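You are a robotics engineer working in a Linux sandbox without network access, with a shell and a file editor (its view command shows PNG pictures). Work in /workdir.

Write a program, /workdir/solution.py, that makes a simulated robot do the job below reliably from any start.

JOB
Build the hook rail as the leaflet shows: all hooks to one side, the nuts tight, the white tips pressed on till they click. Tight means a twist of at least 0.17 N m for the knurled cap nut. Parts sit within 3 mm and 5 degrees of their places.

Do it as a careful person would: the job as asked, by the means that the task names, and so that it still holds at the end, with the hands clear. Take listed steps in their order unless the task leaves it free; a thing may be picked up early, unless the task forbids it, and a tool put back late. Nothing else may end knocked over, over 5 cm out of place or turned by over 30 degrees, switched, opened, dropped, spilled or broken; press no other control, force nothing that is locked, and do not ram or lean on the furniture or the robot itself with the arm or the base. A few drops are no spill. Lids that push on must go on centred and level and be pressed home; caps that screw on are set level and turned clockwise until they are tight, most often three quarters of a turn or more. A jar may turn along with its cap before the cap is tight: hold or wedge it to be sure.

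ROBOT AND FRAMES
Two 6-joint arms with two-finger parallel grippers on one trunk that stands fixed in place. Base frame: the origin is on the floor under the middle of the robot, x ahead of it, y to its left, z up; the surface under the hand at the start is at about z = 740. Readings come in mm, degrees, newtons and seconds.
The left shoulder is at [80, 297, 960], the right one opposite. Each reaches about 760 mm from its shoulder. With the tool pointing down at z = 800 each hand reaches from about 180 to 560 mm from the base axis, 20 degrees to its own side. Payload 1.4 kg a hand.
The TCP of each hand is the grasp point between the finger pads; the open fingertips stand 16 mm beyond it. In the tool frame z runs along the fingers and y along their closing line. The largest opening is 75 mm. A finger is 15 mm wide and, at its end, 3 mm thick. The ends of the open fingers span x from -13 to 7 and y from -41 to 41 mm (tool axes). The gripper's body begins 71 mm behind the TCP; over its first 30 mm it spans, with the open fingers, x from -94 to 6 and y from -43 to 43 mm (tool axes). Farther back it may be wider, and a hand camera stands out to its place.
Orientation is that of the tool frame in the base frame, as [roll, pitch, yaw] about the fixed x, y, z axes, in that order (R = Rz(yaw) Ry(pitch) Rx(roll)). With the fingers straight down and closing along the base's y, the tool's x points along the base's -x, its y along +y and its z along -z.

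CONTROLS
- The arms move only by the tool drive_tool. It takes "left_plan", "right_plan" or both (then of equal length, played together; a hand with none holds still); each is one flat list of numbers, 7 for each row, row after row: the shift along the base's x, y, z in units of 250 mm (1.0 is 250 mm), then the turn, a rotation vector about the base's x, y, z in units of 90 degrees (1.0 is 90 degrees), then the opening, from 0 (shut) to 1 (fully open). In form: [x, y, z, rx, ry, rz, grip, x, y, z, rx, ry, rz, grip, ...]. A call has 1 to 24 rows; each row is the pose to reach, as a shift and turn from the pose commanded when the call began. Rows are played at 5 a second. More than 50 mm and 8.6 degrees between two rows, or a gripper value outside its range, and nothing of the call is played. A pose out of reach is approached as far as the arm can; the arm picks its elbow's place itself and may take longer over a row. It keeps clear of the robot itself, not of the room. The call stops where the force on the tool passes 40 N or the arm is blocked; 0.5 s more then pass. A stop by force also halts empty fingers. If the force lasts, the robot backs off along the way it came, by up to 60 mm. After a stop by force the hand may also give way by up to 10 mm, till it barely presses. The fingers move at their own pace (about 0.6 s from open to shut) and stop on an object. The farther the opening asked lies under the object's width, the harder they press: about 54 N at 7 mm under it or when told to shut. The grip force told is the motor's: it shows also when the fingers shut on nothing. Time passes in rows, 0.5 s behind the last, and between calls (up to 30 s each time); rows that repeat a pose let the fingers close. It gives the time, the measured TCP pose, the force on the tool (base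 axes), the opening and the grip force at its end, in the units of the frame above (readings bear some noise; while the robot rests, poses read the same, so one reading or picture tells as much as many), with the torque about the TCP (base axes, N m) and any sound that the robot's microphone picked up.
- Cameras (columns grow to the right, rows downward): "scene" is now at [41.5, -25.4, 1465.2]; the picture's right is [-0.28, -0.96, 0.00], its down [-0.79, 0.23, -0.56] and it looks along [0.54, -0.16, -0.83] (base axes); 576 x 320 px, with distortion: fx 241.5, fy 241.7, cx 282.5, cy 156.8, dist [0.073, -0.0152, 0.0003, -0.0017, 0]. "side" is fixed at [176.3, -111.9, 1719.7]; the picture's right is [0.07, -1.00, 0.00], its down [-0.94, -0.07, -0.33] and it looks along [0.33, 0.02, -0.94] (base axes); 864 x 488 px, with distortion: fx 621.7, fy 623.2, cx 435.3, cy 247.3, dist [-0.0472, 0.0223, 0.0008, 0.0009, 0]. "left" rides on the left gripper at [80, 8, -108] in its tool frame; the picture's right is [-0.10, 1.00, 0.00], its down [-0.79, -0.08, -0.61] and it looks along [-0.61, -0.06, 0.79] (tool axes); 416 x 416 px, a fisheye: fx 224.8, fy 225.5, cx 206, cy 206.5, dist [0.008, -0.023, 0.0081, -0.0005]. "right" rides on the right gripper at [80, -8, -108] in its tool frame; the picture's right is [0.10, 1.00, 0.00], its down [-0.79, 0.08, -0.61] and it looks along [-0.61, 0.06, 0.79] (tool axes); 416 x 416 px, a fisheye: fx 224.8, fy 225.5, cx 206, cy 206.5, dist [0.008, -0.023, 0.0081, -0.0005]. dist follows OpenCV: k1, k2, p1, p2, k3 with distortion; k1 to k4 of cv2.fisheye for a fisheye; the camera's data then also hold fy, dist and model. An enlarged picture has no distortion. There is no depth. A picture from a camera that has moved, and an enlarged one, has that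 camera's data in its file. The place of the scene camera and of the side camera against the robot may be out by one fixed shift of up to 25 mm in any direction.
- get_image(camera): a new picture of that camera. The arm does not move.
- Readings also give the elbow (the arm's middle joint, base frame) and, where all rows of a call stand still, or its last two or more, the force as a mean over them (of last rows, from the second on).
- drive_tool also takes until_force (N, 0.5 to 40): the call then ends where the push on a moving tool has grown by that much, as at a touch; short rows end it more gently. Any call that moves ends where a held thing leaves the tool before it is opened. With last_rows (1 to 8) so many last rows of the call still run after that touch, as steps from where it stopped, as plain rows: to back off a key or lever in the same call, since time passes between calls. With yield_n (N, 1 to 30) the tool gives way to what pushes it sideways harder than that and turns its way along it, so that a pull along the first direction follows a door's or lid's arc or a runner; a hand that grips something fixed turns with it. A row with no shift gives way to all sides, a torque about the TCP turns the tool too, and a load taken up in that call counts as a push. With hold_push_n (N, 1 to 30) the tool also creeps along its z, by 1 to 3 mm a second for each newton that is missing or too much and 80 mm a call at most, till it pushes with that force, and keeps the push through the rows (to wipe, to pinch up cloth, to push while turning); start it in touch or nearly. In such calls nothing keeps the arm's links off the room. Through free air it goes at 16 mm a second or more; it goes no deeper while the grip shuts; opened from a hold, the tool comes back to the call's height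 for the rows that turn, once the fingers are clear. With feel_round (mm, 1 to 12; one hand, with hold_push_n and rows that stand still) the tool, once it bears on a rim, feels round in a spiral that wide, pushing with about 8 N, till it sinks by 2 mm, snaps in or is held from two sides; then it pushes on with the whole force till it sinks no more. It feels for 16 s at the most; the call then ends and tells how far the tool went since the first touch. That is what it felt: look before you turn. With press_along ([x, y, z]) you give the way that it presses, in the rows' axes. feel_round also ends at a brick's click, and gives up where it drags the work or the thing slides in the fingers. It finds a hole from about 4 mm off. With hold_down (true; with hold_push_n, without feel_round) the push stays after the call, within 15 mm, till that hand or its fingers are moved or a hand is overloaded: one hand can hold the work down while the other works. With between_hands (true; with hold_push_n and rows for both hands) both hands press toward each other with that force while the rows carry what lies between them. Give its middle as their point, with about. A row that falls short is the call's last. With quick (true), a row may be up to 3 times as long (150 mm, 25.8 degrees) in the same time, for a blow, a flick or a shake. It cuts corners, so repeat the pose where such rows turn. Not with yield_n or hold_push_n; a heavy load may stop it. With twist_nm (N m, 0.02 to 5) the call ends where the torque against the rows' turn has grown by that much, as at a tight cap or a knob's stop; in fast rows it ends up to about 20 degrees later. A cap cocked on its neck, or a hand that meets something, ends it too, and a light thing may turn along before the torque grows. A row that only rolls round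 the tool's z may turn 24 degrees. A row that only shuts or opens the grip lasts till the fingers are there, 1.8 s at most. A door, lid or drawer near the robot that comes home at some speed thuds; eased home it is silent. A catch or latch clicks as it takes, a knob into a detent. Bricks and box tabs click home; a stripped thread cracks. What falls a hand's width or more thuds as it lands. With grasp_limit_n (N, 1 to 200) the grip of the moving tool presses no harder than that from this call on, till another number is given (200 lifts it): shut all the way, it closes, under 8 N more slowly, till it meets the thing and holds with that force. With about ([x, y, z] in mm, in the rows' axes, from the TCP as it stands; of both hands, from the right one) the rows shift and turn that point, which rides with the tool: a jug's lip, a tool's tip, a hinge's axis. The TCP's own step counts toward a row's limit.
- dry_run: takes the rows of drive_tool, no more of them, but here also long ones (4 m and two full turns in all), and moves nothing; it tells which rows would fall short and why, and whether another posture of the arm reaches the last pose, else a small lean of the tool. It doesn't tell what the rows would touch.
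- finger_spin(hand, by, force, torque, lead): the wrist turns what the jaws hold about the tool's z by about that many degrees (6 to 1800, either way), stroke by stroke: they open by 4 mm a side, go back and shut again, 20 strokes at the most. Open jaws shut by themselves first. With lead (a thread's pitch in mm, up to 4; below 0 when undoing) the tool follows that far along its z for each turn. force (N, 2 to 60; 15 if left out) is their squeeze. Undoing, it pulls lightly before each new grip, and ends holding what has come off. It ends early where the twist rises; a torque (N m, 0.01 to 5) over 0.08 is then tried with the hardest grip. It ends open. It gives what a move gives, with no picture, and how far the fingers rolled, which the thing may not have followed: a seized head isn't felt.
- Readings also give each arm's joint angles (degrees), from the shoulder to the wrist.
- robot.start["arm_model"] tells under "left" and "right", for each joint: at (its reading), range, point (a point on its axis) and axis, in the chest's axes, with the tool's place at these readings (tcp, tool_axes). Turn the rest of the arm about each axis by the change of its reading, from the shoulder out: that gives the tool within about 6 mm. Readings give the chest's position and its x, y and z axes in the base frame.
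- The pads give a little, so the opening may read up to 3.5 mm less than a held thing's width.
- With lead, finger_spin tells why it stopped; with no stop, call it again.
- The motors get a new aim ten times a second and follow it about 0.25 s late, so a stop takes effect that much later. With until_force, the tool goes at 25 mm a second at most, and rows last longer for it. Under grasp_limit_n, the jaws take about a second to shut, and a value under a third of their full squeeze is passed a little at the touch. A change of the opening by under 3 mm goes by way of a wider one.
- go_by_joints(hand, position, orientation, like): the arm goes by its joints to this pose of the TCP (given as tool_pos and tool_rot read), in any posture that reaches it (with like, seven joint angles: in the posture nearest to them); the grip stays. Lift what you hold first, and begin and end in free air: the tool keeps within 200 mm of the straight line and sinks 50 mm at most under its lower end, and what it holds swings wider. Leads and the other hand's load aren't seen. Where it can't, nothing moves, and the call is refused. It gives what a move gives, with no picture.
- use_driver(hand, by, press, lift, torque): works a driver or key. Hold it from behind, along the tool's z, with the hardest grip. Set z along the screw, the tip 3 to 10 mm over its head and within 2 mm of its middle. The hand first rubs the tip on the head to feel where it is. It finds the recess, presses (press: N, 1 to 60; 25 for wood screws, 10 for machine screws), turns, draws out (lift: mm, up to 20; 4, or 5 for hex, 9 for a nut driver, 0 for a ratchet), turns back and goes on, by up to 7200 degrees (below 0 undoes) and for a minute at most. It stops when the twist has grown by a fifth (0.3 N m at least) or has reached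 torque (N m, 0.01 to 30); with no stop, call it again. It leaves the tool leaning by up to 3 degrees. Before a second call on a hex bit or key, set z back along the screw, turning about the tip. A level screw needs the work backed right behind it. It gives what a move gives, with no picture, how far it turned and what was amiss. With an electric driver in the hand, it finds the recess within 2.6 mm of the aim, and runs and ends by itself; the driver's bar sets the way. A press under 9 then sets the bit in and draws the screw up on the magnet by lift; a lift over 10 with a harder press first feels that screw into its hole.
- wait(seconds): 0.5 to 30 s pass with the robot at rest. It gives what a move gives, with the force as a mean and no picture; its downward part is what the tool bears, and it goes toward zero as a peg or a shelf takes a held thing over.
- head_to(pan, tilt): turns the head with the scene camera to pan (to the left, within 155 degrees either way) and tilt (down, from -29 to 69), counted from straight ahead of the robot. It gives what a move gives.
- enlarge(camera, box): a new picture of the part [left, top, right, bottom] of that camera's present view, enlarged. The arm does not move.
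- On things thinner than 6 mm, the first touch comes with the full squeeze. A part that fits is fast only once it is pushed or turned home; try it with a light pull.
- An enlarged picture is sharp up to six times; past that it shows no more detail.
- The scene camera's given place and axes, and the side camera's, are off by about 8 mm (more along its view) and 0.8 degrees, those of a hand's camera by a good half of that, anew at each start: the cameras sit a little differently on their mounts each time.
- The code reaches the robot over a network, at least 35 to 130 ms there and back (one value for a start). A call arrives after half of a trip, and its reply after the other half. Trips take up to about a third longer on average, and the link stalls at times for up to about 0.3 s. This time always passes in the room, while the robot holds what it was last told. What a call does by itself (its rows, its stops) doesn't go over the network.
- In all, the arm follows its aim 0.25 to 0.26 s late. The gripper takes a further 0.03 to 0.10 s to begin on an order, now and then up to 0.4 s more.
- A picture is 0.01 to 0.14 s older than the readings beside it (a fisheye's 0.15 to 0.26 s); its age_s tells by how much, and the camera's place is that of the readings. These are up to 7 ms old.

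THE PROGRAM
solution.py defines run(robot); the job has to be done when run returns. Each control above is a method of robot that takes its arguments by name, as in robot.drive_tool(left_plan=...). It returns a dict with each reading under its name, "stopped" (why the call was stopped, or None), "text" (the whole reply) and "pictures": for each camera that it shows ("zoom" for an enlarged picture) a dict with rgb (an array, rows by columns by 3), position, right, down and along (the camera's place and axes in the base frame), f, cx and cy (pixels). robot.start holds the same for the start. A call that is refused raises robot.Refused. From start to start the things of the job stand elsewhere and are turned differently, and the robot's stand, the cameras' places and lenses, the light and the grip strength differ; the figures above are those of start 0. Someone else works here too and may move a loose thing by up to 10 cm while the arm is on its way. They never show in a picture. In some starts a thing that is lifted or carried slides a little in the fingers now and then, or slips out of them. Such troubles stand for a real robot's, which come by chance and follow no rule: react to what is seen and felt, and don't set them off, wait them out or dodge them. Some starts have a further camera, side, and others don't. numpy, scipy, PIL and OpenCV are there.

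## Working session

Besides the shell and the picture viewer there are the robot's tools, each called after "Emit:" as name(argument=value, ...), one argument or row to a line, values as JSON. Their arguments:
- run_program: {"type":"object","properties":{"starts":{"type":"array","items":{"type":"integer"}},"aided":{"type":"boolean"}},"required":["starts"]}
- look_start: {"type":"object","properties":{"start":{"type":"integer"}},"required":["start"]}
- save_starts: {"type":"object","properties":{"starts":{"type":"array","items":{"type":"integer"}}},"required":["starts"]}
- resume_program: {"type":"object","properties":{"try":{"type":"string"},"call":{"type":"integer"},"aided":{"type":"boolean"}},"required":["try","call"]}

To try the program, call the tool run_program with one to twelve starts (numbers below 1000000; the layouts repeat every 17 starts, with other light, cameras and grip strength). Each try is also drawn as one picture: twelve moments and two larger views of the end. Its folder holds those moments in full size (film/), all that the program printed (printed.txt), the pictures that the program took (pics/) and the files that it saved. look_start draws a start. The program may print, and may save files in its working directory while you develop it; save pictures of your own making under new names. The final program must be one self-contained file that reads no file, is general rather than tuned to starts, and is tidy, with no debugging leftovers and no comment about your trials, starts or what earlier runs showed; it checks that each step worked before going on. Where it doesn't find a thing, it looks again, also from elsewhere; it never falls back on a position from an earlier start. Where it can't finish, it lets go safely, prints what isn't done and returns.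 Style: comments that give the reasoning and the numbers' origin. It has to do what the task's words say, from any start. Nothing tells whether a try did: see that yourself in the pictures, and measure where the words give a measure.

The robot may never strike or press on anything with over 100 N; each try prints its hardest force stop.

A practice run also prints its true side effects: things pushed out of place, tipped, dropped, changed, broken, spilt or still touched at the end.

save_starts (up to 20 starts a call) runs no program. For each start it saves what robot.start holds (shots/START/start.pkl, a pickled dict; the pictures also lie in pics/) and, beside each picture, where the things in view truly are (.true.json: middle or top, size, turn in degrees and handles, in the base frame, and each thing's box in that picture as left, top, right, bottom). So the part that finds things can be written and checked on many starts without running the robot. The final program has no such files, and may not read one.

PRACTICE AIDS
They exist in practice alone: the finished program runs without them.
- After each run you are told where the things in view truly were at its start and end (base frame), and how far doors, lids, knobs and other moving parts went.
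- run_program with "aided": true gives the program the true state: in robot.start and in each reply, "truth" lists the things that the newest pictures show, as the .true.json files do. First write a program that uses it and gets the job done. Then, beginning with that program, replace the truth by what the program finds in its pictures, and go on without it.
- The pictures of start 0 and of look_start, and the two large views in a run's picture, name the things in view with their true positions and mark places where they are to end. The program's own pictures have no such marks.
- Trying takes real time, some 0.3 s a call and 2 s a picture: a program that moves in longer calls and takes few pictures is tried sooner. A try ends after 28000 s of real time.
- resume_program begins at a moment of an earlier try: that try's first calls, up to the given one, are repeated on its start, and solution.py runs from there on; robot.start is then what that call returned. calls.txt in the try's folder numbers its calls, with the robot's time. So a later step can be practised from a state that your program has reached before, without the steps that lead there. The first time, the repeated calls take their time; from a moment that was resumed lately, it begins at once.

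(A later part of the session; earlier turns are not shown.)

View /workdir/pics/m1.png

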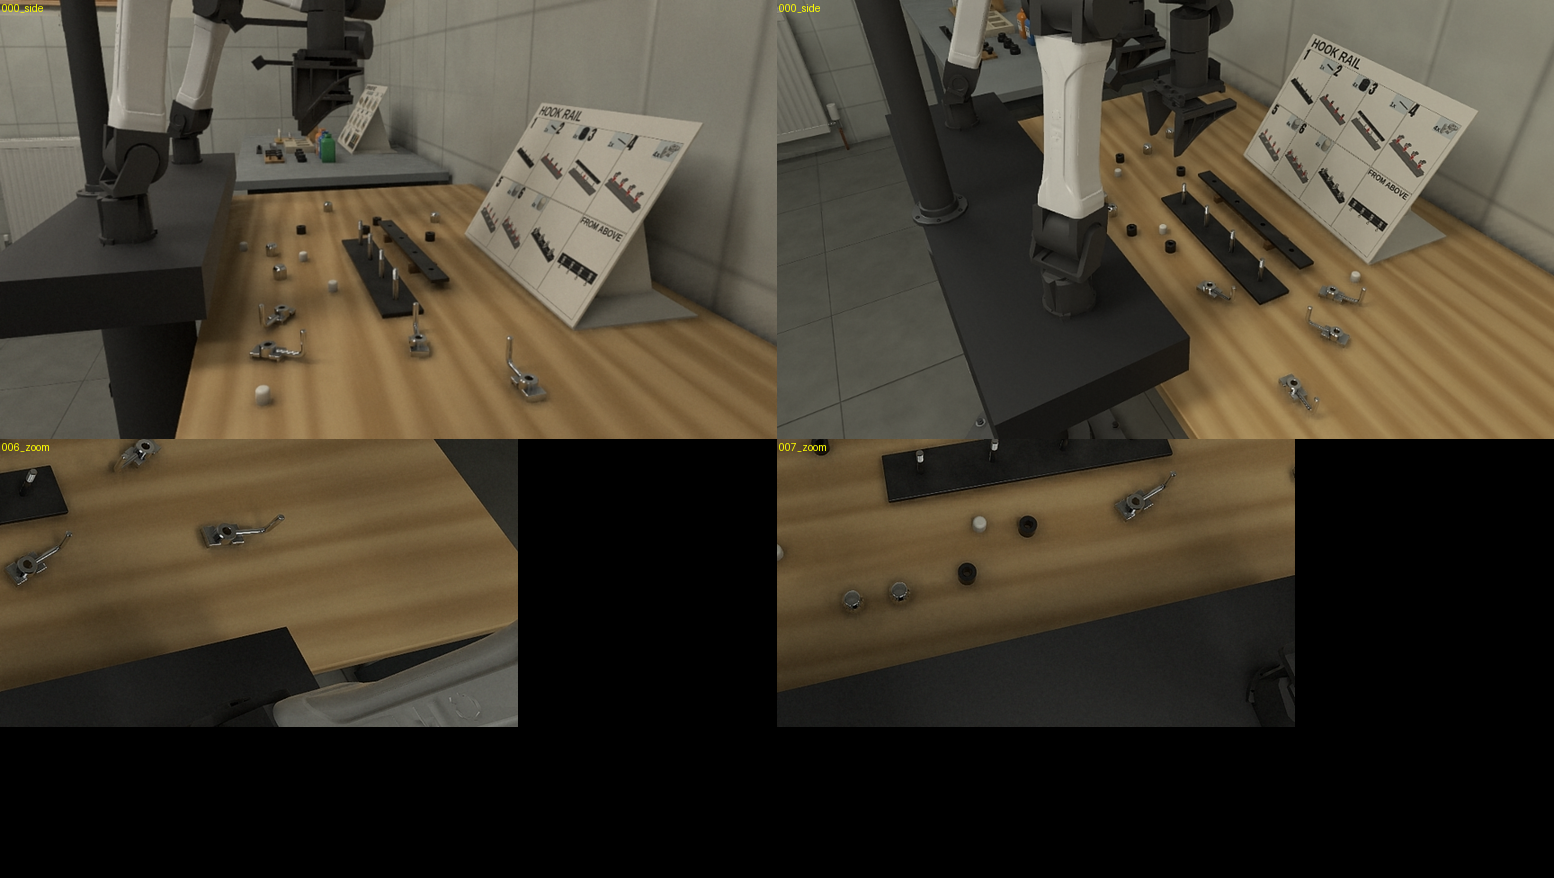

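View /workdir/pics/m.png

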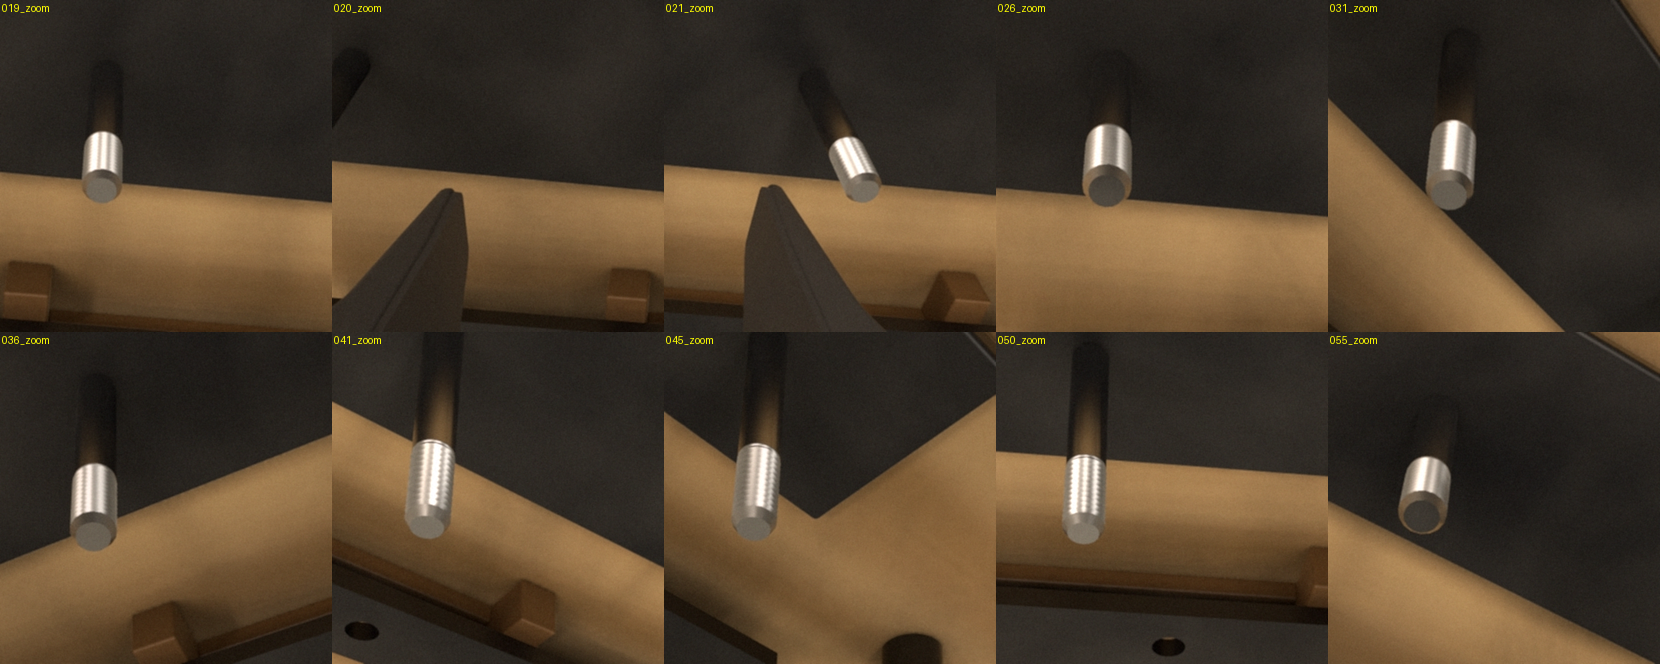

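```bash
cd /workdir && ls && cat build.sh && ls src dev runs | head -80
```

```text
__pycache__
build.sh
bund.py
dev
dev0.py
kin0.py
lay.py
mont.py
pics
runs
shots
solution.py
src
start0
t.py
vis0.py
#!/bin/bash
# build.sh [dev file]: src/*.py (+ dev main) -> solution.py
cd /workdir; cat src/*.py $@ > solution.py; python3 -m py_compile solution.py
dev:
collect1.py

runs:
002_start0
003_start0
004_start0
004_start1
004_start10
004_start3
005_start0
005_start3
006_start0
006_start3
007_start0
007_start1
007_start10
007_start11
007_start13
007_start14
007_start16
007_start2
007_start4
007_start5
007_start6
007_start7

src:
10_kin.py
20_view.py
40_arm.py
```

```bash
cd /workdir && cat src/10_kin.py src/20_view.py src/40_arm.py dev/collect1.py
```

```text
import numpy as np
import cv2
from scipy.ndimage import map_coordinates
from scipy.optimize import least_squares
from scipy.spatial.transform import Rotation

# ---------------------------------------------------------------- geometry
# All lengths are in mm, all angles in degrees.

UP = np.array([0.0, 0.0, 1.0])
DOWN = np.diag([-1.0, 1.0, -1.0])    # tool axes: fingers down, camera toward the robot
TABLE = 740.0                        # the calibration makes this the table's height


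def unit(v):
    return v / np.maximum(np.linalg.norm(v, axis=-1, keepdims=True), 1e-9)


def norm(v):
    return np.linalg.norm(v, axis=-1)


def wrap(angle, period=360.0):
    return (angle + period / 2) % period - period / 2


def heading(v):
    return np.degrees(np.arctan2(v[..., 1], v[..., 0]))


def flat(angle):
    """Level unit vector with this heading."""
    a = np.radians(angle)
    return np.stack([np.cos(a), np.sin(a), 0 * a], -1)


def turn(axis, angle):
    """Rotation about x (0), y (1) or z (2); takes arrays of angles too."""
    a = np.radians(np.asarray(angle, float))
    i, j = (axis + 1) % 3, (axis + 2) % 3
    m = np.zeros(a.shape + (3, 3))
    m[..., axis, axis] = 1
    m[..., i, i] = m[..., j, j] = np.cos(a)
    m[..., j, i] = np.sin(a)
    m[..., i, j] = -np.sin(a)
    return m


def from_rotvec(v):
    return Rotation.from_rotvec(v, degrees=True).as_matrix()


def to_rotvec(m):
    return Rotation.from_matrix(m).as_rotvec(degrees=True)


def attitude(yaw, tilt=0.0, roll=0.0):
    """Tool axes. yaw: where the camera looks; tilt swings the fingers that way,
    about their closing line; roll lifts one end of the closing line."""
    return turn(2, yaw) @ turn(0, roll) @ turn(1, -np.asarray(tilt, float)) @ DOWN


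# ---------------------------------------------------------------- kinematics
# Link lengths as robot.start["arm_model"] gives them; both arms are alike.

SHOULDER_OUT, UPPER_ARM, FOREARM = 20.0, 264.0, float(np.hypot(245, 60))
FOREARM_KINK = float(np.degrees(np.arctan2(60, 245)))
WRIST_LINK = 74.0
WRIST_TO_TCP = np.array([44.0, 0.0, 166.3])      # tool axes
# Joint ranges: pan, shoulder, elbow, wrist pitch, wrist yaw (0 = straight), roll.
# The elbow's lower end is where the arm is stretched out.
JOINT_LOW = np.array([-120.0, -60.0, FOREARM_KINK, -88.0, -88.0, -118.0])
JOINT_HIGH = np.array([120.0, 118.0, 165.0, 88.0, 88.0, 118.0])


def forward(q):
    """TCP position (from the top of the pan axis) and tool axes for joint angles q."""
    upper = np.radians(q[..., 1])
    fore = np.radians(q[..., 1] + q[..., 2] - FOREARM_KINK)
    pitch = q[..., 1] + q[..., 2] + q[..., 3]
    link = np.radians(pitch)
    out = SHOULDER_OUT + UPPER_ARM * np.sin(upper) + FOREARM * np.sin(fore) + WRIST_LINK * np.sin(link)
    up = UPPER_ARM * np.cos(upper) + FOREARM * np.cos(fore) + WRIST_LINK * np.cos(link)
    axes = turn(2, q[..., 0]) @ turn(1, pitch - 180) @ turn(0, q[..., 4]) @ turn(2, q[..., 5]) @ DOWN
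    return flat(q[..., 0]) * out[..., None] + UP * up[..., None] + axes @ WRIST_TO_TCP, axes


def inverse(pos, axes):
    """Joint angles, elbow up. Out of reach, the elbow comes out under its lower end."""
    wrist = pos - axes @ WRIST_TO_TCP
    pan = heading(wrist)
    local = turn(2, -pan) @ axes
    pitch = np.degrees(np.arctan2(local[..., 0, 2], local[..., 2, 2])) % 360
    yaw = np.degrees(np.arcsin(np.clip(local[..., 1, 2], -1, 1)))
    rest = turn(0, -yaw) @ turn(1, 180 - pitch) @ local @ DOWN
    out = norm(wrist[..., :2]) - SHOULDER_OUT - WRIST_LINK * np.sin(np.radians(pitch))
    up = wrist[..., 2] - WRIST_LINK * np.cos(np.radians(pitch))
    cos_bend = (out ** 2 + up ** 2 - UPPER_ARM ** 2 - FOREARM ** 2) / (2 * UPPER_ARM * FOREARM)
    bend = np.arccos(np.clip(cos_bend, -1, 1))
    shoulder = np.degrees(np.arctan2(out, up)
                          - np.arctan2(FOREARM * np.sin(bend), UPPER_ARM + FOREARM * np.cos(bend)))
    elbow = np.degrees(bend) + FOREARM_KINK - 100 * np.maximum(cos_bend - 1, 0)
    return np.stack([pan, shoulder, elbow, pitch - shoulder - elbow, yaw, heading(rest[..., 0])], -1)


# ---------------------------------------------------------------- pictures

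class View:
    """A picture, its lens, and where its camera stood (axes: right, down, along)."""

    def __init__(self, picture):
        self.rgb = np.asarray(picture["rgb"])
        self.size = np.array(self.rgb.shape[1::-1])
        u, _, vt = np.linalg.svd(np.array([picture["right"], picture["down"], picture["along"]]).T)
        self.axes, self.pos = u @ vt, np.array(picture["position"], float)
        self.focal = np.array([picture["f"], picture.get("fy", picture["f"])], float)
        self.centre = np.array([picture["cx"], picture["cy"]], float)
        self.dist = picture.get("dist")
        self.fisheye = picture.get("model") == "fisheye"

    def pixels(self, points):
        seen = (points - self.pos) @ self.axes
        if self.fisheye:
            side = np.maximum(norm(seen[..., :2]), 1e-9)
            a = np.arctan2(side, seen[..., 2])
            bent = a * (1 + sum(k * a ** (2 * i + 2) for i, k in enumerate(self.dist)))
            xy = seen[..., :2] * (bent / side)[..., None]
        else:
            xy = seen[..., :2] / np.maximum(seen[..., 2:], 1e-3)
            if self.dist is not None:
                r2 = np.minimum((xy ** 2).sum(-1, keepdims=True), 3.0)
                xy = xy * (1 + self.dist[0] * r2 + self.dist[1] * r2 ** 2)
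        return xy * self.focal + self.centre

    def shows(self, pixels, border=2):
        inside = ((pixels >= border) & (pixels <= self.size - 1 - border)).all(-1)
        if self.fisheye:                          # the corners lie outside the lens's circle
            inside &= norm(pixels - self.centre) < 0.56 * self.size[0]
        return inside

    def box(self, points, least):
        """The box for enlarge that holds these points, at least that wide."""
        px = self.pixels(points)
        shape = self.size / self.size[0]
        width = min(max(least, *((px.max(0) - px.min(0)) / shape)), self.size[0])
        half = width * shape / 2
        middle = np.clip((px.max(0) + px.min(0)) / 2, half, self.size - half)
        return [int(round(v)) for v in (*(middle - half), *(middle + half))]


# ---------------------------------------------------------------- one arm

class Setback(Exception):
    """A step did not work out; the caller looks again and retries."""


# What the readings get wrong, and by about how much (one standard deviation): six joint
# offsets, a shift of the base, a turn and a shift of the camera on its mount, and the
# sag of shoulder, elbow and wrist at full lever. The wrist's offsets are the large ones.
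ERROR_SIZES = np.array([0.7, 1, 1, 3, 2.5, 2.5] + [12, 12, 6] + [0.5] * 3 + [3] * 3 + [0.7, 0.5, 0.5])
FULL_OPENING = 75.0


def joint_errors(q, errors):
    levers = np.sin(np.radians(np.cumsum(q[..., 1:4], -1)))
    extra = np.zeros(q.shape) + errors[:6]
    extra[..., 1:4] += levers * errors[15:18]
    return extra


class Arm:
    """Moves one hand in true coordinates; the calibration turns them into readings."""

    def __init__(self, robot, side):
        self.robot, self.side = robot, side
        model = robot.start["arm_model"][side]
        self.base = np.array([*model["point"][0][:2], model["point"][1][2]]) + robot.start["chest position"]
        self.errors = np.zeros(len(ERROR_SIZES))
        self.note(robot.start)
        self.aim, self.aim_known = self.read, True
        self.opening = FULL_OPENING
        self.lens = View(robot.start["pictures"][side])
        pos, axes = self.read
        self.mount = (self.lens.pos - pos) @ axes, axes.T @ self.lens.axes

    # -- readings and calibration

    def note(self, reply):
        self.reply = reply
        get = lambda name: reply[self.side + "_" + name]
        self.read = np.array(get("tool_pos")), Rotation.from_euler("xyz", get("tool_rot"), degrees=True).as_matrix()
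        self.width, self.force, self.moment = get("width"), np.array(get("wrist_force")), np.array(get("moment"))

    def true_pose(self, q, errors):
        pos, axes = forward(q + joint_errors(q, errors))
        return pos + self.base + errors[6:9], axes

    def camera_pose(self, pos, axes, errors):
        return pos + axes @ (self.mount[0] + errors[12:15]), axes @ self.mount[1] @ from_rotvec(errors[9:12])

    def joints(self, pos, axes):
        """The joint readings that put the hand truly there."""
        q = inverse(pos - self.base - self.errors[6:9], axes)
        stretched = q[..., 2] - JOINT_LOW[2]
        q = q - joint_errors(q, self.errors)
        q[..., 2] = np.minimum(q[..., 2], np.where(stretched < 1, JOINT_LOW[2] + stretched, np.inf))
        return q

    def slack(self, pos, axes):
        """Degrees to the nearest joint limit. The elbow counts half, since the last
        degrees before it is stretched out add next to no reach."""
        q = self.joints(pos, axes)
        room = np.minimum(q - JOINT_LOW, JOINT_HIGH - q)
        return (room * [1, 1, 0.5, 1, 1, 1]).min(-1)

    def to_reading(self, pos, axes):
        pos, axes = forward(self.joints(pos, axes))
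        return pos + self.base, axes

    def to_true(self, pos, axes):
        return self.true_pose(inverse(pos - self.base, axes), self.errors)

    @property
    def pose(self):
        return self.to_true(*self.read)

    @property
    def goal(self):
        return self.to_true(*self.aim)

    # -- motion

    def play(self, poses, opening=None, **options):
        """Drive through these true poses, a row each; tells why the call stopped."""
        if opening is not None:
            self.opening = float(np.clip(opening, 0, FULL_OPENING))
        pos, axes = self.to_reading(np.array([p for p, _ in poses]), np.array([a for _, a in poses]))
        for first in range(0, len(poses), 24):
            shifts = pos[first:first + 24] - self.aim[0]
            turns = to_rotvec(axes[first:first + 24] @ self.aim[1].T)
            rows = np.c_[shifts / 250, turns / 90, np.full(len(shifts), self.opening / FULL_OPENING)]
            self.note(self.robot.drive_tool(**{self.side + "_plan": rows.ravel().tolist()}, **options))
            last = first + len(shifts) - 1
            pushing = "hold_push_n" in options or "yield_n" in options
            # After a stop or a push only the robot knows its aim; the reading in free
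            # air after the next move tells it again.
            if self.reply["stopped"] or pushing or not self.aim_known:
                self.aim = self.read
                self.aim_known = not (self.reply["stopped"] or pushing)
            else:
                self.aim = pos[last], axes[last]
            if self.reply["stopped"]:
                return self.reply["stopped"]
        return None

    def line(self, pos, axes=None, step=30.0):
        """Poses along the straight way from the present aim to there."""
        start, start_axes = self.goal
        swing = to_rotvec((start_axes if axes is None else axes) @ start_axes.T)
        count = int(max(1, np.ceil(norm(pos - start) / step), np.ceil(norm(swing) / 7)))
        return [(start + (pos - start) * s, from_rotvec(swing * s) @ start_axes)
                for s in np.arange(1, count + 1) / count]

    def move(self, pos, axes=None, step=30.0, **options):
        return self.play(self.line(pos, axes, step), **options)

    def settle(self, pos, axes, wobble=3.0, within=None):
        """Come to rest there. Joint friction leaves the hand up to 2 mm off; a dying
        spiral frees the joints and leaves 0.5 mm, which small corrections take out."""
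        way = self.line(pos, axes)
        spiral = [(pos + flat(90.0 * k) * wobble * 0.72 ** k, axes) for k in range(8)]
        if self.play(way + spiral + [(pos, axes)]):
            raise Setback("the hand was stopped on its way")
        for _ in range(5 if within else 0):
            miss = pos - self.pose[0]
            if norm(miss * [1, 1, 0.4]) < within:
                break
            self.play([(self.goal[0] + 0.7 * miss, axes)] * 2)

    def grip(self, opening, **options):
        self.play([self.goal], opening=opening, **options)

    # -- its camera

    def place(self, view):
        """Give a hand camera's picture the true pose of its camera."""
        axes = view.axes @ self.mount[1].T
        view.joints = inverse(view.pos - axes @ self.mount[0] - self.base, axes)
        view.tool = self.true_pose(view.joints, self.errors)
        view.pos, view.axes = self.camera_pose(*view.tool, self.errors)
        view.opening = self.width
        return view

    def wide_view(self):
        return self.place(View(self.robot.get_image(camera=self.side)["pictures"][self.side]))

    def close_view(self, points, margin):
        """An enlarged picture of these points and that many mm around them."""
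        self.lens.pos, self.lens.axes = self.camera_pose(*self.pose, self.errors)
        around = margin * np.array([[1, 0, 0], [-1, 0, 0], [0, 1, 0], [0, -1, 0]]) @ self.lens.axes.T
        box = self.lens.box((np.atleast_2d(points)[:, None] + around).reshape(-1, 3), self.lens.size[0] / 6)
        return self.place(View(self.robot.enlarge(camera=self.side, box=box)["pictures"]["zoom"]))

    def arc(self, pos, axes, step=35.0):
        """Poses to there, swinging round the pan axis: reach and roll then change
        evenly, so that no joint meets its end between two poses that are in reach."""
        ends = []
        for p, a in (self.goal, (pos, axes)):
            yaw, roll, pitch = Rotation.from_matrix(a @ DOWN).as_euler("ZXY", degrees=True)
            bearing = heading(p - self.base)
            ends.append([bearing, norm((p - self.base)[:2]), p[2], wrap(yaw - bearing), -pitch, roll])
        start, change = np.array(ends[0]), np.subtract(ends[1], ends[0])
        length = norm(change[:3] * [np.radians(max(ends[0][1], ends[1][1])), 1, 1])
        swing = norm(np.array([change[0] + change[3], change[4], change[5]]))
        count = int(np.ceil(max(length / step, swing / 7.0))) + 2
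        speed = np.minimum(np.minimum(np.arange(count), np.arange(count)[::-1]) * 0.4 + 0.3, 1.0)
        bearing, out, z, yaw, tilt, roll = (start + np.outer(np.cumsum(speed) / speed.sum(), change)).T
        points = self.base * [1, 1, 0] + flat(bearing) * out[:, None] + UP * z[:, None]
        return list(zip(points, attitude(bearing + yaw, tilt, roll)))

import pickle
def run(robot):
    R,L=Arm(robot,'right'),Arm(robot,'left')
    T=robot.start['truth']
    for a,s in ((R,-1),(L,1)):
        a.play(a.arc(a.base*[1,1,0]+flat(np.array(s*85.))*260+UP*1020,attitude(s*85.)))
    robot.head_to(pan=-12,tilt=60)
    pic=robot.get_image(camera='scene')['pictures']['scene'];v=View(pic)
    tiles=[]
    for x0,x1 in ((130,360),(340,580),(560,820)):
        for y0,y1 in ((-700,-310),(-340,50),(20,410)):
            P=np.array([[x,y,z] for x in (x0,x1) for y in (y0,y1) for z in (740,760)],float)
            tiles.append(robot.enlarge(camera='scene',box=v.box(P,96))['pictures']['zoom'])
    pl=[t for t in T if t['name']=='wall plate'][0];c=np.array([*pl['centre'][:2],796.]);d=flat(np.array(pl['yaw']*1.));d=d*np.sign(-d[1])
    studs=[c+d*k for k in (-127.5,-42.5,42.5,127.5)]
    out=[]
    if robot.start['truth'][0]['centre'][0]:
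      for i,(k,yaw,tilt,off) in enumerate([(2,0,0,(-30,0,70)),(3,0,0,(0,0,45)),(3,45,10,(0,0,45)),(2,-45,10,(0,0,45)),(1,0,25,(-10,0,45)),(0,0,25,(0,0,45)),(1,-30,20,(-30,0,55)),(2,10,-12,(-20,0,45))]):
        p=studs[k]+off;ax=attitude(yaw+(heading(p-R.base) if i else 0),tilt)
        if R.slack(p,ax)<5: continue
        R.play(R.arc(p,ax));R.settle(p,ax)
        w=robot.get_image(camera='right')['pictures']['right']
        rec=[]
        class Tap:
            def enlarge(s,**kw):
                r=robot.enlarge(**kw);rec.append(r['pictures']['zoom']);return r
        R.robot=Tap();R.close_view(studs[k]-UP*10,28)
        if i==0:
            for sg in (-1,1): R.close_view(R.pose[0]+R.pose[1]@[7,sg*39,14],14)
        R.robot=robot
        out.append((k,w,rec))
    st=dict(robot.start)
    pickle.dump(dict(start=st,scene=pic,tiles=tiles,cal=out),open('data.pkl','wb'))
```

View /workdir/start0/pics/000_side.png

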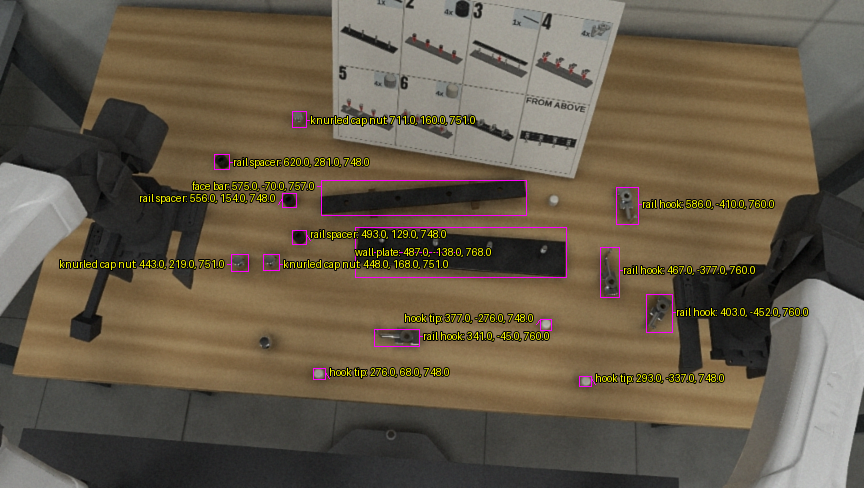

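```bash
cd /workdir && cat mont.py lay.py && ls runs/007_start0/pics | head -60 && ls pics && python3 lay.py | head -60
```

```text
import sys
from PIL import Image, ImageDraw
def mont(files,out,cols=3,scale=1.0):
    ims=[Image.open(f).convert('RGB') for f in files]
    ims=[i.resize((int(i.width*scale),int(i.height*scale)),Image.LANCZOS) for i in ims]
    w=max(i.width for i in ims);h=max(i.height for i in ims)
    W=Image.new('RGB',(w*min(cols,len(ims)),h*((len(ims)+cols-1)//cols)))
    for k,(i,f) in enumerate(zip(ims,files)):
        ImageDraw.Draw(i).text((2,2),f.split('/')[-1][:-4],fill=(255,255,0))
        W.paste(i,(w*(k%cols),h*(k//cols)))
    W.save(out)
if __name__=='__main__':
    mont(sys.argv[3:],'/workdir/pics/m.png',int(sys.argv[1]),float(sys.argv[2]))
import pickle,json,glob,numpy as np
from PIL import Image
for s in range(17):
    d=pickle.load(open(f'shots/{s}/start.pkl','rb'))
    th={}
    for f in glob.glob(f'shots/{s}/pics/*.true.json'):
        for t in json.load(open(f))['things']:
            th[(t['name'],tuple(t['centre']))]=t
    print(s,list(d['pictures']),d['head pan, tilt'],d['left_tool_pos'],d['right_tool_pos'],d['chest position'],len(th))
    for n in ['wall plate','face bar','rail spacer','rail hook','knurled cap nut','hook tip']:
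        print('   ',n,[(*map(int,t['centre']),int(t['yaw'])) for k,t in th.items() if k[0]==n], set(tuple(t['size']) for k,t in th.items() if k[0]==n))
    print('   other',[t for k,t in th.items() if k[0] not in ['wall plate','face bar','rail spacer','rail hook','knurled cap nut','hook tip']])
ims=[Image.open(f'shots/{s}/pics/000_scene.png') for s in range(17)]
for j in range(2):
    W=Image.new('RGB',(576*3,320*3))
    for i,im in enumerate(ims[j*9:j*9+9]): W.paste(im,(576*(i%3),320*(i//3)))
    W.save(f'pics/scenes{j}.png')
000_left.json
000_left.png
000_right.json
000_right.png
000_scene.json
000_scene.png
000_side.json
000_side.png
005_scene.json
005_scene.png
006_zoom.json
006_zoom.png
007_zoom.json
007_zoom.png
008_zoom.json
008_zoom.png
009_zoom.json
009_zoom.png
010_zoom.json
010_zoom.png
011_zoom.json
011_zoom.png
012_zoom.json
012_zoom.png
013_zoom.json
013_zoom.png
014_zoom.json
014_zoom.png
018_right.json
018_right.png
019_zoom.json
019_zoom.png
020_zoom.json
020_zoom.png
021_zoom.json
021_zoom.png
025_right.json
025_right.png
026_zoom.json
026_zoom.png
030_right.json
030_right.png
031_zoom.json
031_zoom.png
035_right.json
035_right.png
036_zoom.json
036_zoom.png
040_right.json
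040_right.png
041_zoom.json
041_zoom.png
044_right.json
044_right.png
045_zoom.json
045_zoom.png
049_right.json
049_right.png
050_zoom.json
050_zoom.png
m.png
m1.png
scenes0.png
scenes1.png
0 ['scene', 'right', 'left', 'side'] [-16.2, 55.8] [354.5, 247.4, 955.8] [283.0, -427.1, 1003.2] [0.1, -0.0, 959.8] 16
    wall plate [(487, -138, 768, -90)] {(340.0, 60.0, 56.0)}
    face bar [(575, -70, 757, -81)] {(340.0, 30.0, 6.0)}
    rail spacer [(523, 303, 748, -119), (493, 129, 748, 161), (556, 154, 748, 39), (620, 281, 748, 179)] {(20.0, 20.0, 16.0)}
    rail hook [(403, -452, 760, -122), (586, -410, 760, -82), (341, -45, 760, -179), (467, -377, 760, 100)] {(22.0, 70.0, 40.0)}
    knurled cap nut [(711, 160, 751, 44), (448, 168, 751, 7), (443, 219, 751, 146)] {(22.0, 22.0, 22.0)}
    hook tip [(293, -337, 748, 42), (377, -276, 748, -166), (276, 68, 748, -169)] {(15.0, 15.0, 16.0)}
   other []
1 ['scene', 'right', 'left', 'side'] [-23.6, 61.9] [317.9, 102.6, 956.1] [292.4, -160.6, 1008.8] [-0.1, 0.1, 960.0] 16
    wall plate [(407, -201, 768, -89)] {(340.0, 60.0, 56.0)}
    face bar [(483, -127, 757, -89)] {(340.0, 30.0, 6.0)}
    rail spacer [(433, 20, 748, -17), (548, -53, 748, -172), (303, 52, 748, -90), (470, 80, 748, 111)] {(20.0, 20.0, 16.0)}
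    rail hook [(242, -442, 760, 63), (492, -555, 760, -179), (408, -443, 760, 168), (239, -350, 760, -34)] {(22.0, 70.0, 40.0)}
    knurled cap nut [(241, -71, 751, 38), (600, 71, 751, -148), (380, 220, 751, 11)] {(22.0, 22.0, 22.0)}
    hook tip [(295, -113, 748, -74), (190, -32, 748, -166), (221, -525, 748, -110)] {(15.0, 15.0, 16.0)}
   other []
2 ['scene', 'right', 'left', 'side'] [-1.5, 61.1] [351.8, 179.4, 955.7] [338.9, -510.1, 955.5] [-0.3, 0.0, 960.1] 16
    wall plate [(489, -133, 768, -85)] {(340.0, 60.0, 56.0)}
    face bar [(580, -100, 757, -90)] {(340.0, 30.0, 6.0)}
    rail spacer [(453, 232, 748, -14), (415, 129, 748, -157), (435, 181, 748, -90), (634, 271, 748, 0)] {(20.0, 20.0, 16.0)}
    rail hook [(308, -235, 760, 92), (604, -423, 760, -107), (482, -371, 760, -39), (344, -447, 760, -62)] {(22.0, 70.0, 40.0)}
    knurled cap nut [(670, 86, 751, -3), (390, -19, 751, 114), (364, -179, 751, 126)] {(22.0, 22.0, 22.0)}
    hook tip [(416, -113, 748, -19), (281, -275, 748, 13), (383, -75, 748, 69)] {(15.0, 15.0, 16.0)}
   other []
3 ['scene', 'right', 'left', 'side'] [-17.1, 62.1] [309.4, 125.4, 956.0] [267.5, -450.9, 1012.6] [0.1, 0.2, 960.2] 16
    wall plate [(430, -150, 768, -90)] {(340.0, 60.0, 56.0)}
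    face bar [(521, -100, 757, -89)] {(340.0, 30.0, 6.0)}
    rail spacer [(334, -41, 748, -64), (376, 167, 748, -37), (339, 122, 748, 76), (589, 28, 748, 107)] {(20.0, 20.0, 16.0)}
    rail hook [(279, -348, 760, 92), (594, -368, 760, 31), (374, -564, 760, 117), (557, -483, 760, -108)] {(22.0, 70.0, 40.0)}
    knurled cap nut [(301, 61, 751, -91), (548, 133, 751, 55), (653, 90, 751, -38)] {(22.0, 22.0, 22.0)}
    hook tip [(298, 118, 748, -134), (230, -2, 748, 136), (331, -103, 748, 135)] {(15.0, 15.0, 16.0)}
   other []
4 ['scene', 'right', 'left', 'side'] [-37.4, 63.2] [295.3, 403.0, 975.2] [324.4, -226.2, 994.9] [-0.1, 0.1, 960.1] 16
    wall plate [(448, -292, 768, -90)] {(340.0, 60.0, 56.0)}
    face bar [(530, -145, 757, -94)] {(340.0, 30.0, 6.0)}
    rail spacer [(254, -267, 748, 160), (344, -136, 748, 138), (393, -44, 748, -138), (350, -30, 748, 106)] {(20.0, 20.0, 16.0)}
    rail hook [(602, -367, 760, -179), (331, -268, 760, -139), (354, -541, 760, 20), (334, -333, 760, 90)] {(22.0, 70.0, 40.0)}
    knurled cap nut [(496, 86, 751, 95), (454, 28, 751, 10), (522, 135, 751, 103)] {(22.0, 22.0, 22.0)}
    hook tip [(601, -51, 748, -91), (375, -203, 748, 30), (405, 87, 748, 27)] {(15.0, 15.0, 16.0)}
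   other []
5 ['scene', 'right', 'left', 'side'] [-18.6, 62.2] [320.7, 93.3, 956.0] [255.5, -463.7, 1021.3] [-0.3, -0.1, 960.0] 16
    wall plate [(468, -179, 768, -91)] {(340.0, 60.0, 56.0)}
    face bar [(577, -179, 757, -98)] {(340.0, 30.0, 6.0)}
    rail spacer [(393, -75, 748, 10), (355, 79, 748, -61), (287, 39, 748, -44), (468, 73, 748, 94)] {(20.0, 20.0, 16.0)}
    rail hook [(684, -532, 760, 35), (423, -537, 760, 84), (350, -251, 760, 101), (471, -461, 760, 92)] {(22.0, 70.0, 40.0)}
    knurled cap nut [(291, 174, 751, -41), (346, -13, 751, 38), (302, -87, 751, 150)] {(22.0, 22.0, 22.0)}
    hook tip [(571, 49, 748, -149), (378, -398, 748, 31), (633, 111, 748, 141)] {(15.0, 15.0, 16.0)}
   other []
6 ['scene', 'right', 'left', 'side'] [-27.9, 63.6] [270.5, 45.2, 955.7] [357.7, -266.8, 955.9] [0.1, -0.1, 960.0] 16
    wall plate [(378, -151, 768, -86)] {(340.0, 60.0, 56.0)}
    face bar [(479, -123, 757, -89)] {(340.0, 30.0, 6.0)}
    rail spacer [(343, 198, 748, -132), (236, -114, 748, 135), (459, 133, 748, -31), (548, -124, 748, -79)] {(20.0, 20.0, 16.0)}
    rail hook [(435, -437, 760, -25), (266, -366, 760, -94), (541, -300, 760, -19), (265, -496, 760, 70)] {(22.0, 70.0, 40.0)}
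    knurled cap nut [(240, -64, 751, -73), (284, -183, 751, -150), (344, 75, 751, -67)] {(22.0, 22.0, 22.0)}
    hook tip [(257, -408, 748, 27), (219, 9, 748, 129), (403, 102, 748, 90)] {(15.0, 15.0, 16.0)}
   other []
7 ['scene', 'right', 'left', 'side'] [-29.1, 60.3] [300.2, 145.2, 1001.5] [268.3, -453.5, 954.1] [-0.1, 0.0, 960.0] 16
    wall plate [(439, -187, 768, -91)] {(340.0, 60.0, 56.0)}
    face bar [(552, -133, 757, -98)] {(340.0, 30.0, 6.0)}
    rail spacer [(285, 80, 748, -88), (410, 49, 748, 75), (324, -95, 748, 61), (453, 137, 748, 60)] {(20.0, 20.0, 16.0)}Exception ignored on flushing sys.stdout:
BrokenPipeError: [Errno 32] Broken pipe
```

```bash
cd /workdir && python3 mont.py 3 1 runs/007_start0/pics/0{14,13,12,11,10,09,08,07,06}_zoom.png && cp pics/m.png pics/m1.png && python3 mont.py 4 1 runs/007_start0/pics/{018_right,019_zoom,020_zoom,021_zoom,026_zoom,031_zoom,041_zoom,050_zoom}.png
```

```text
(no output)
```

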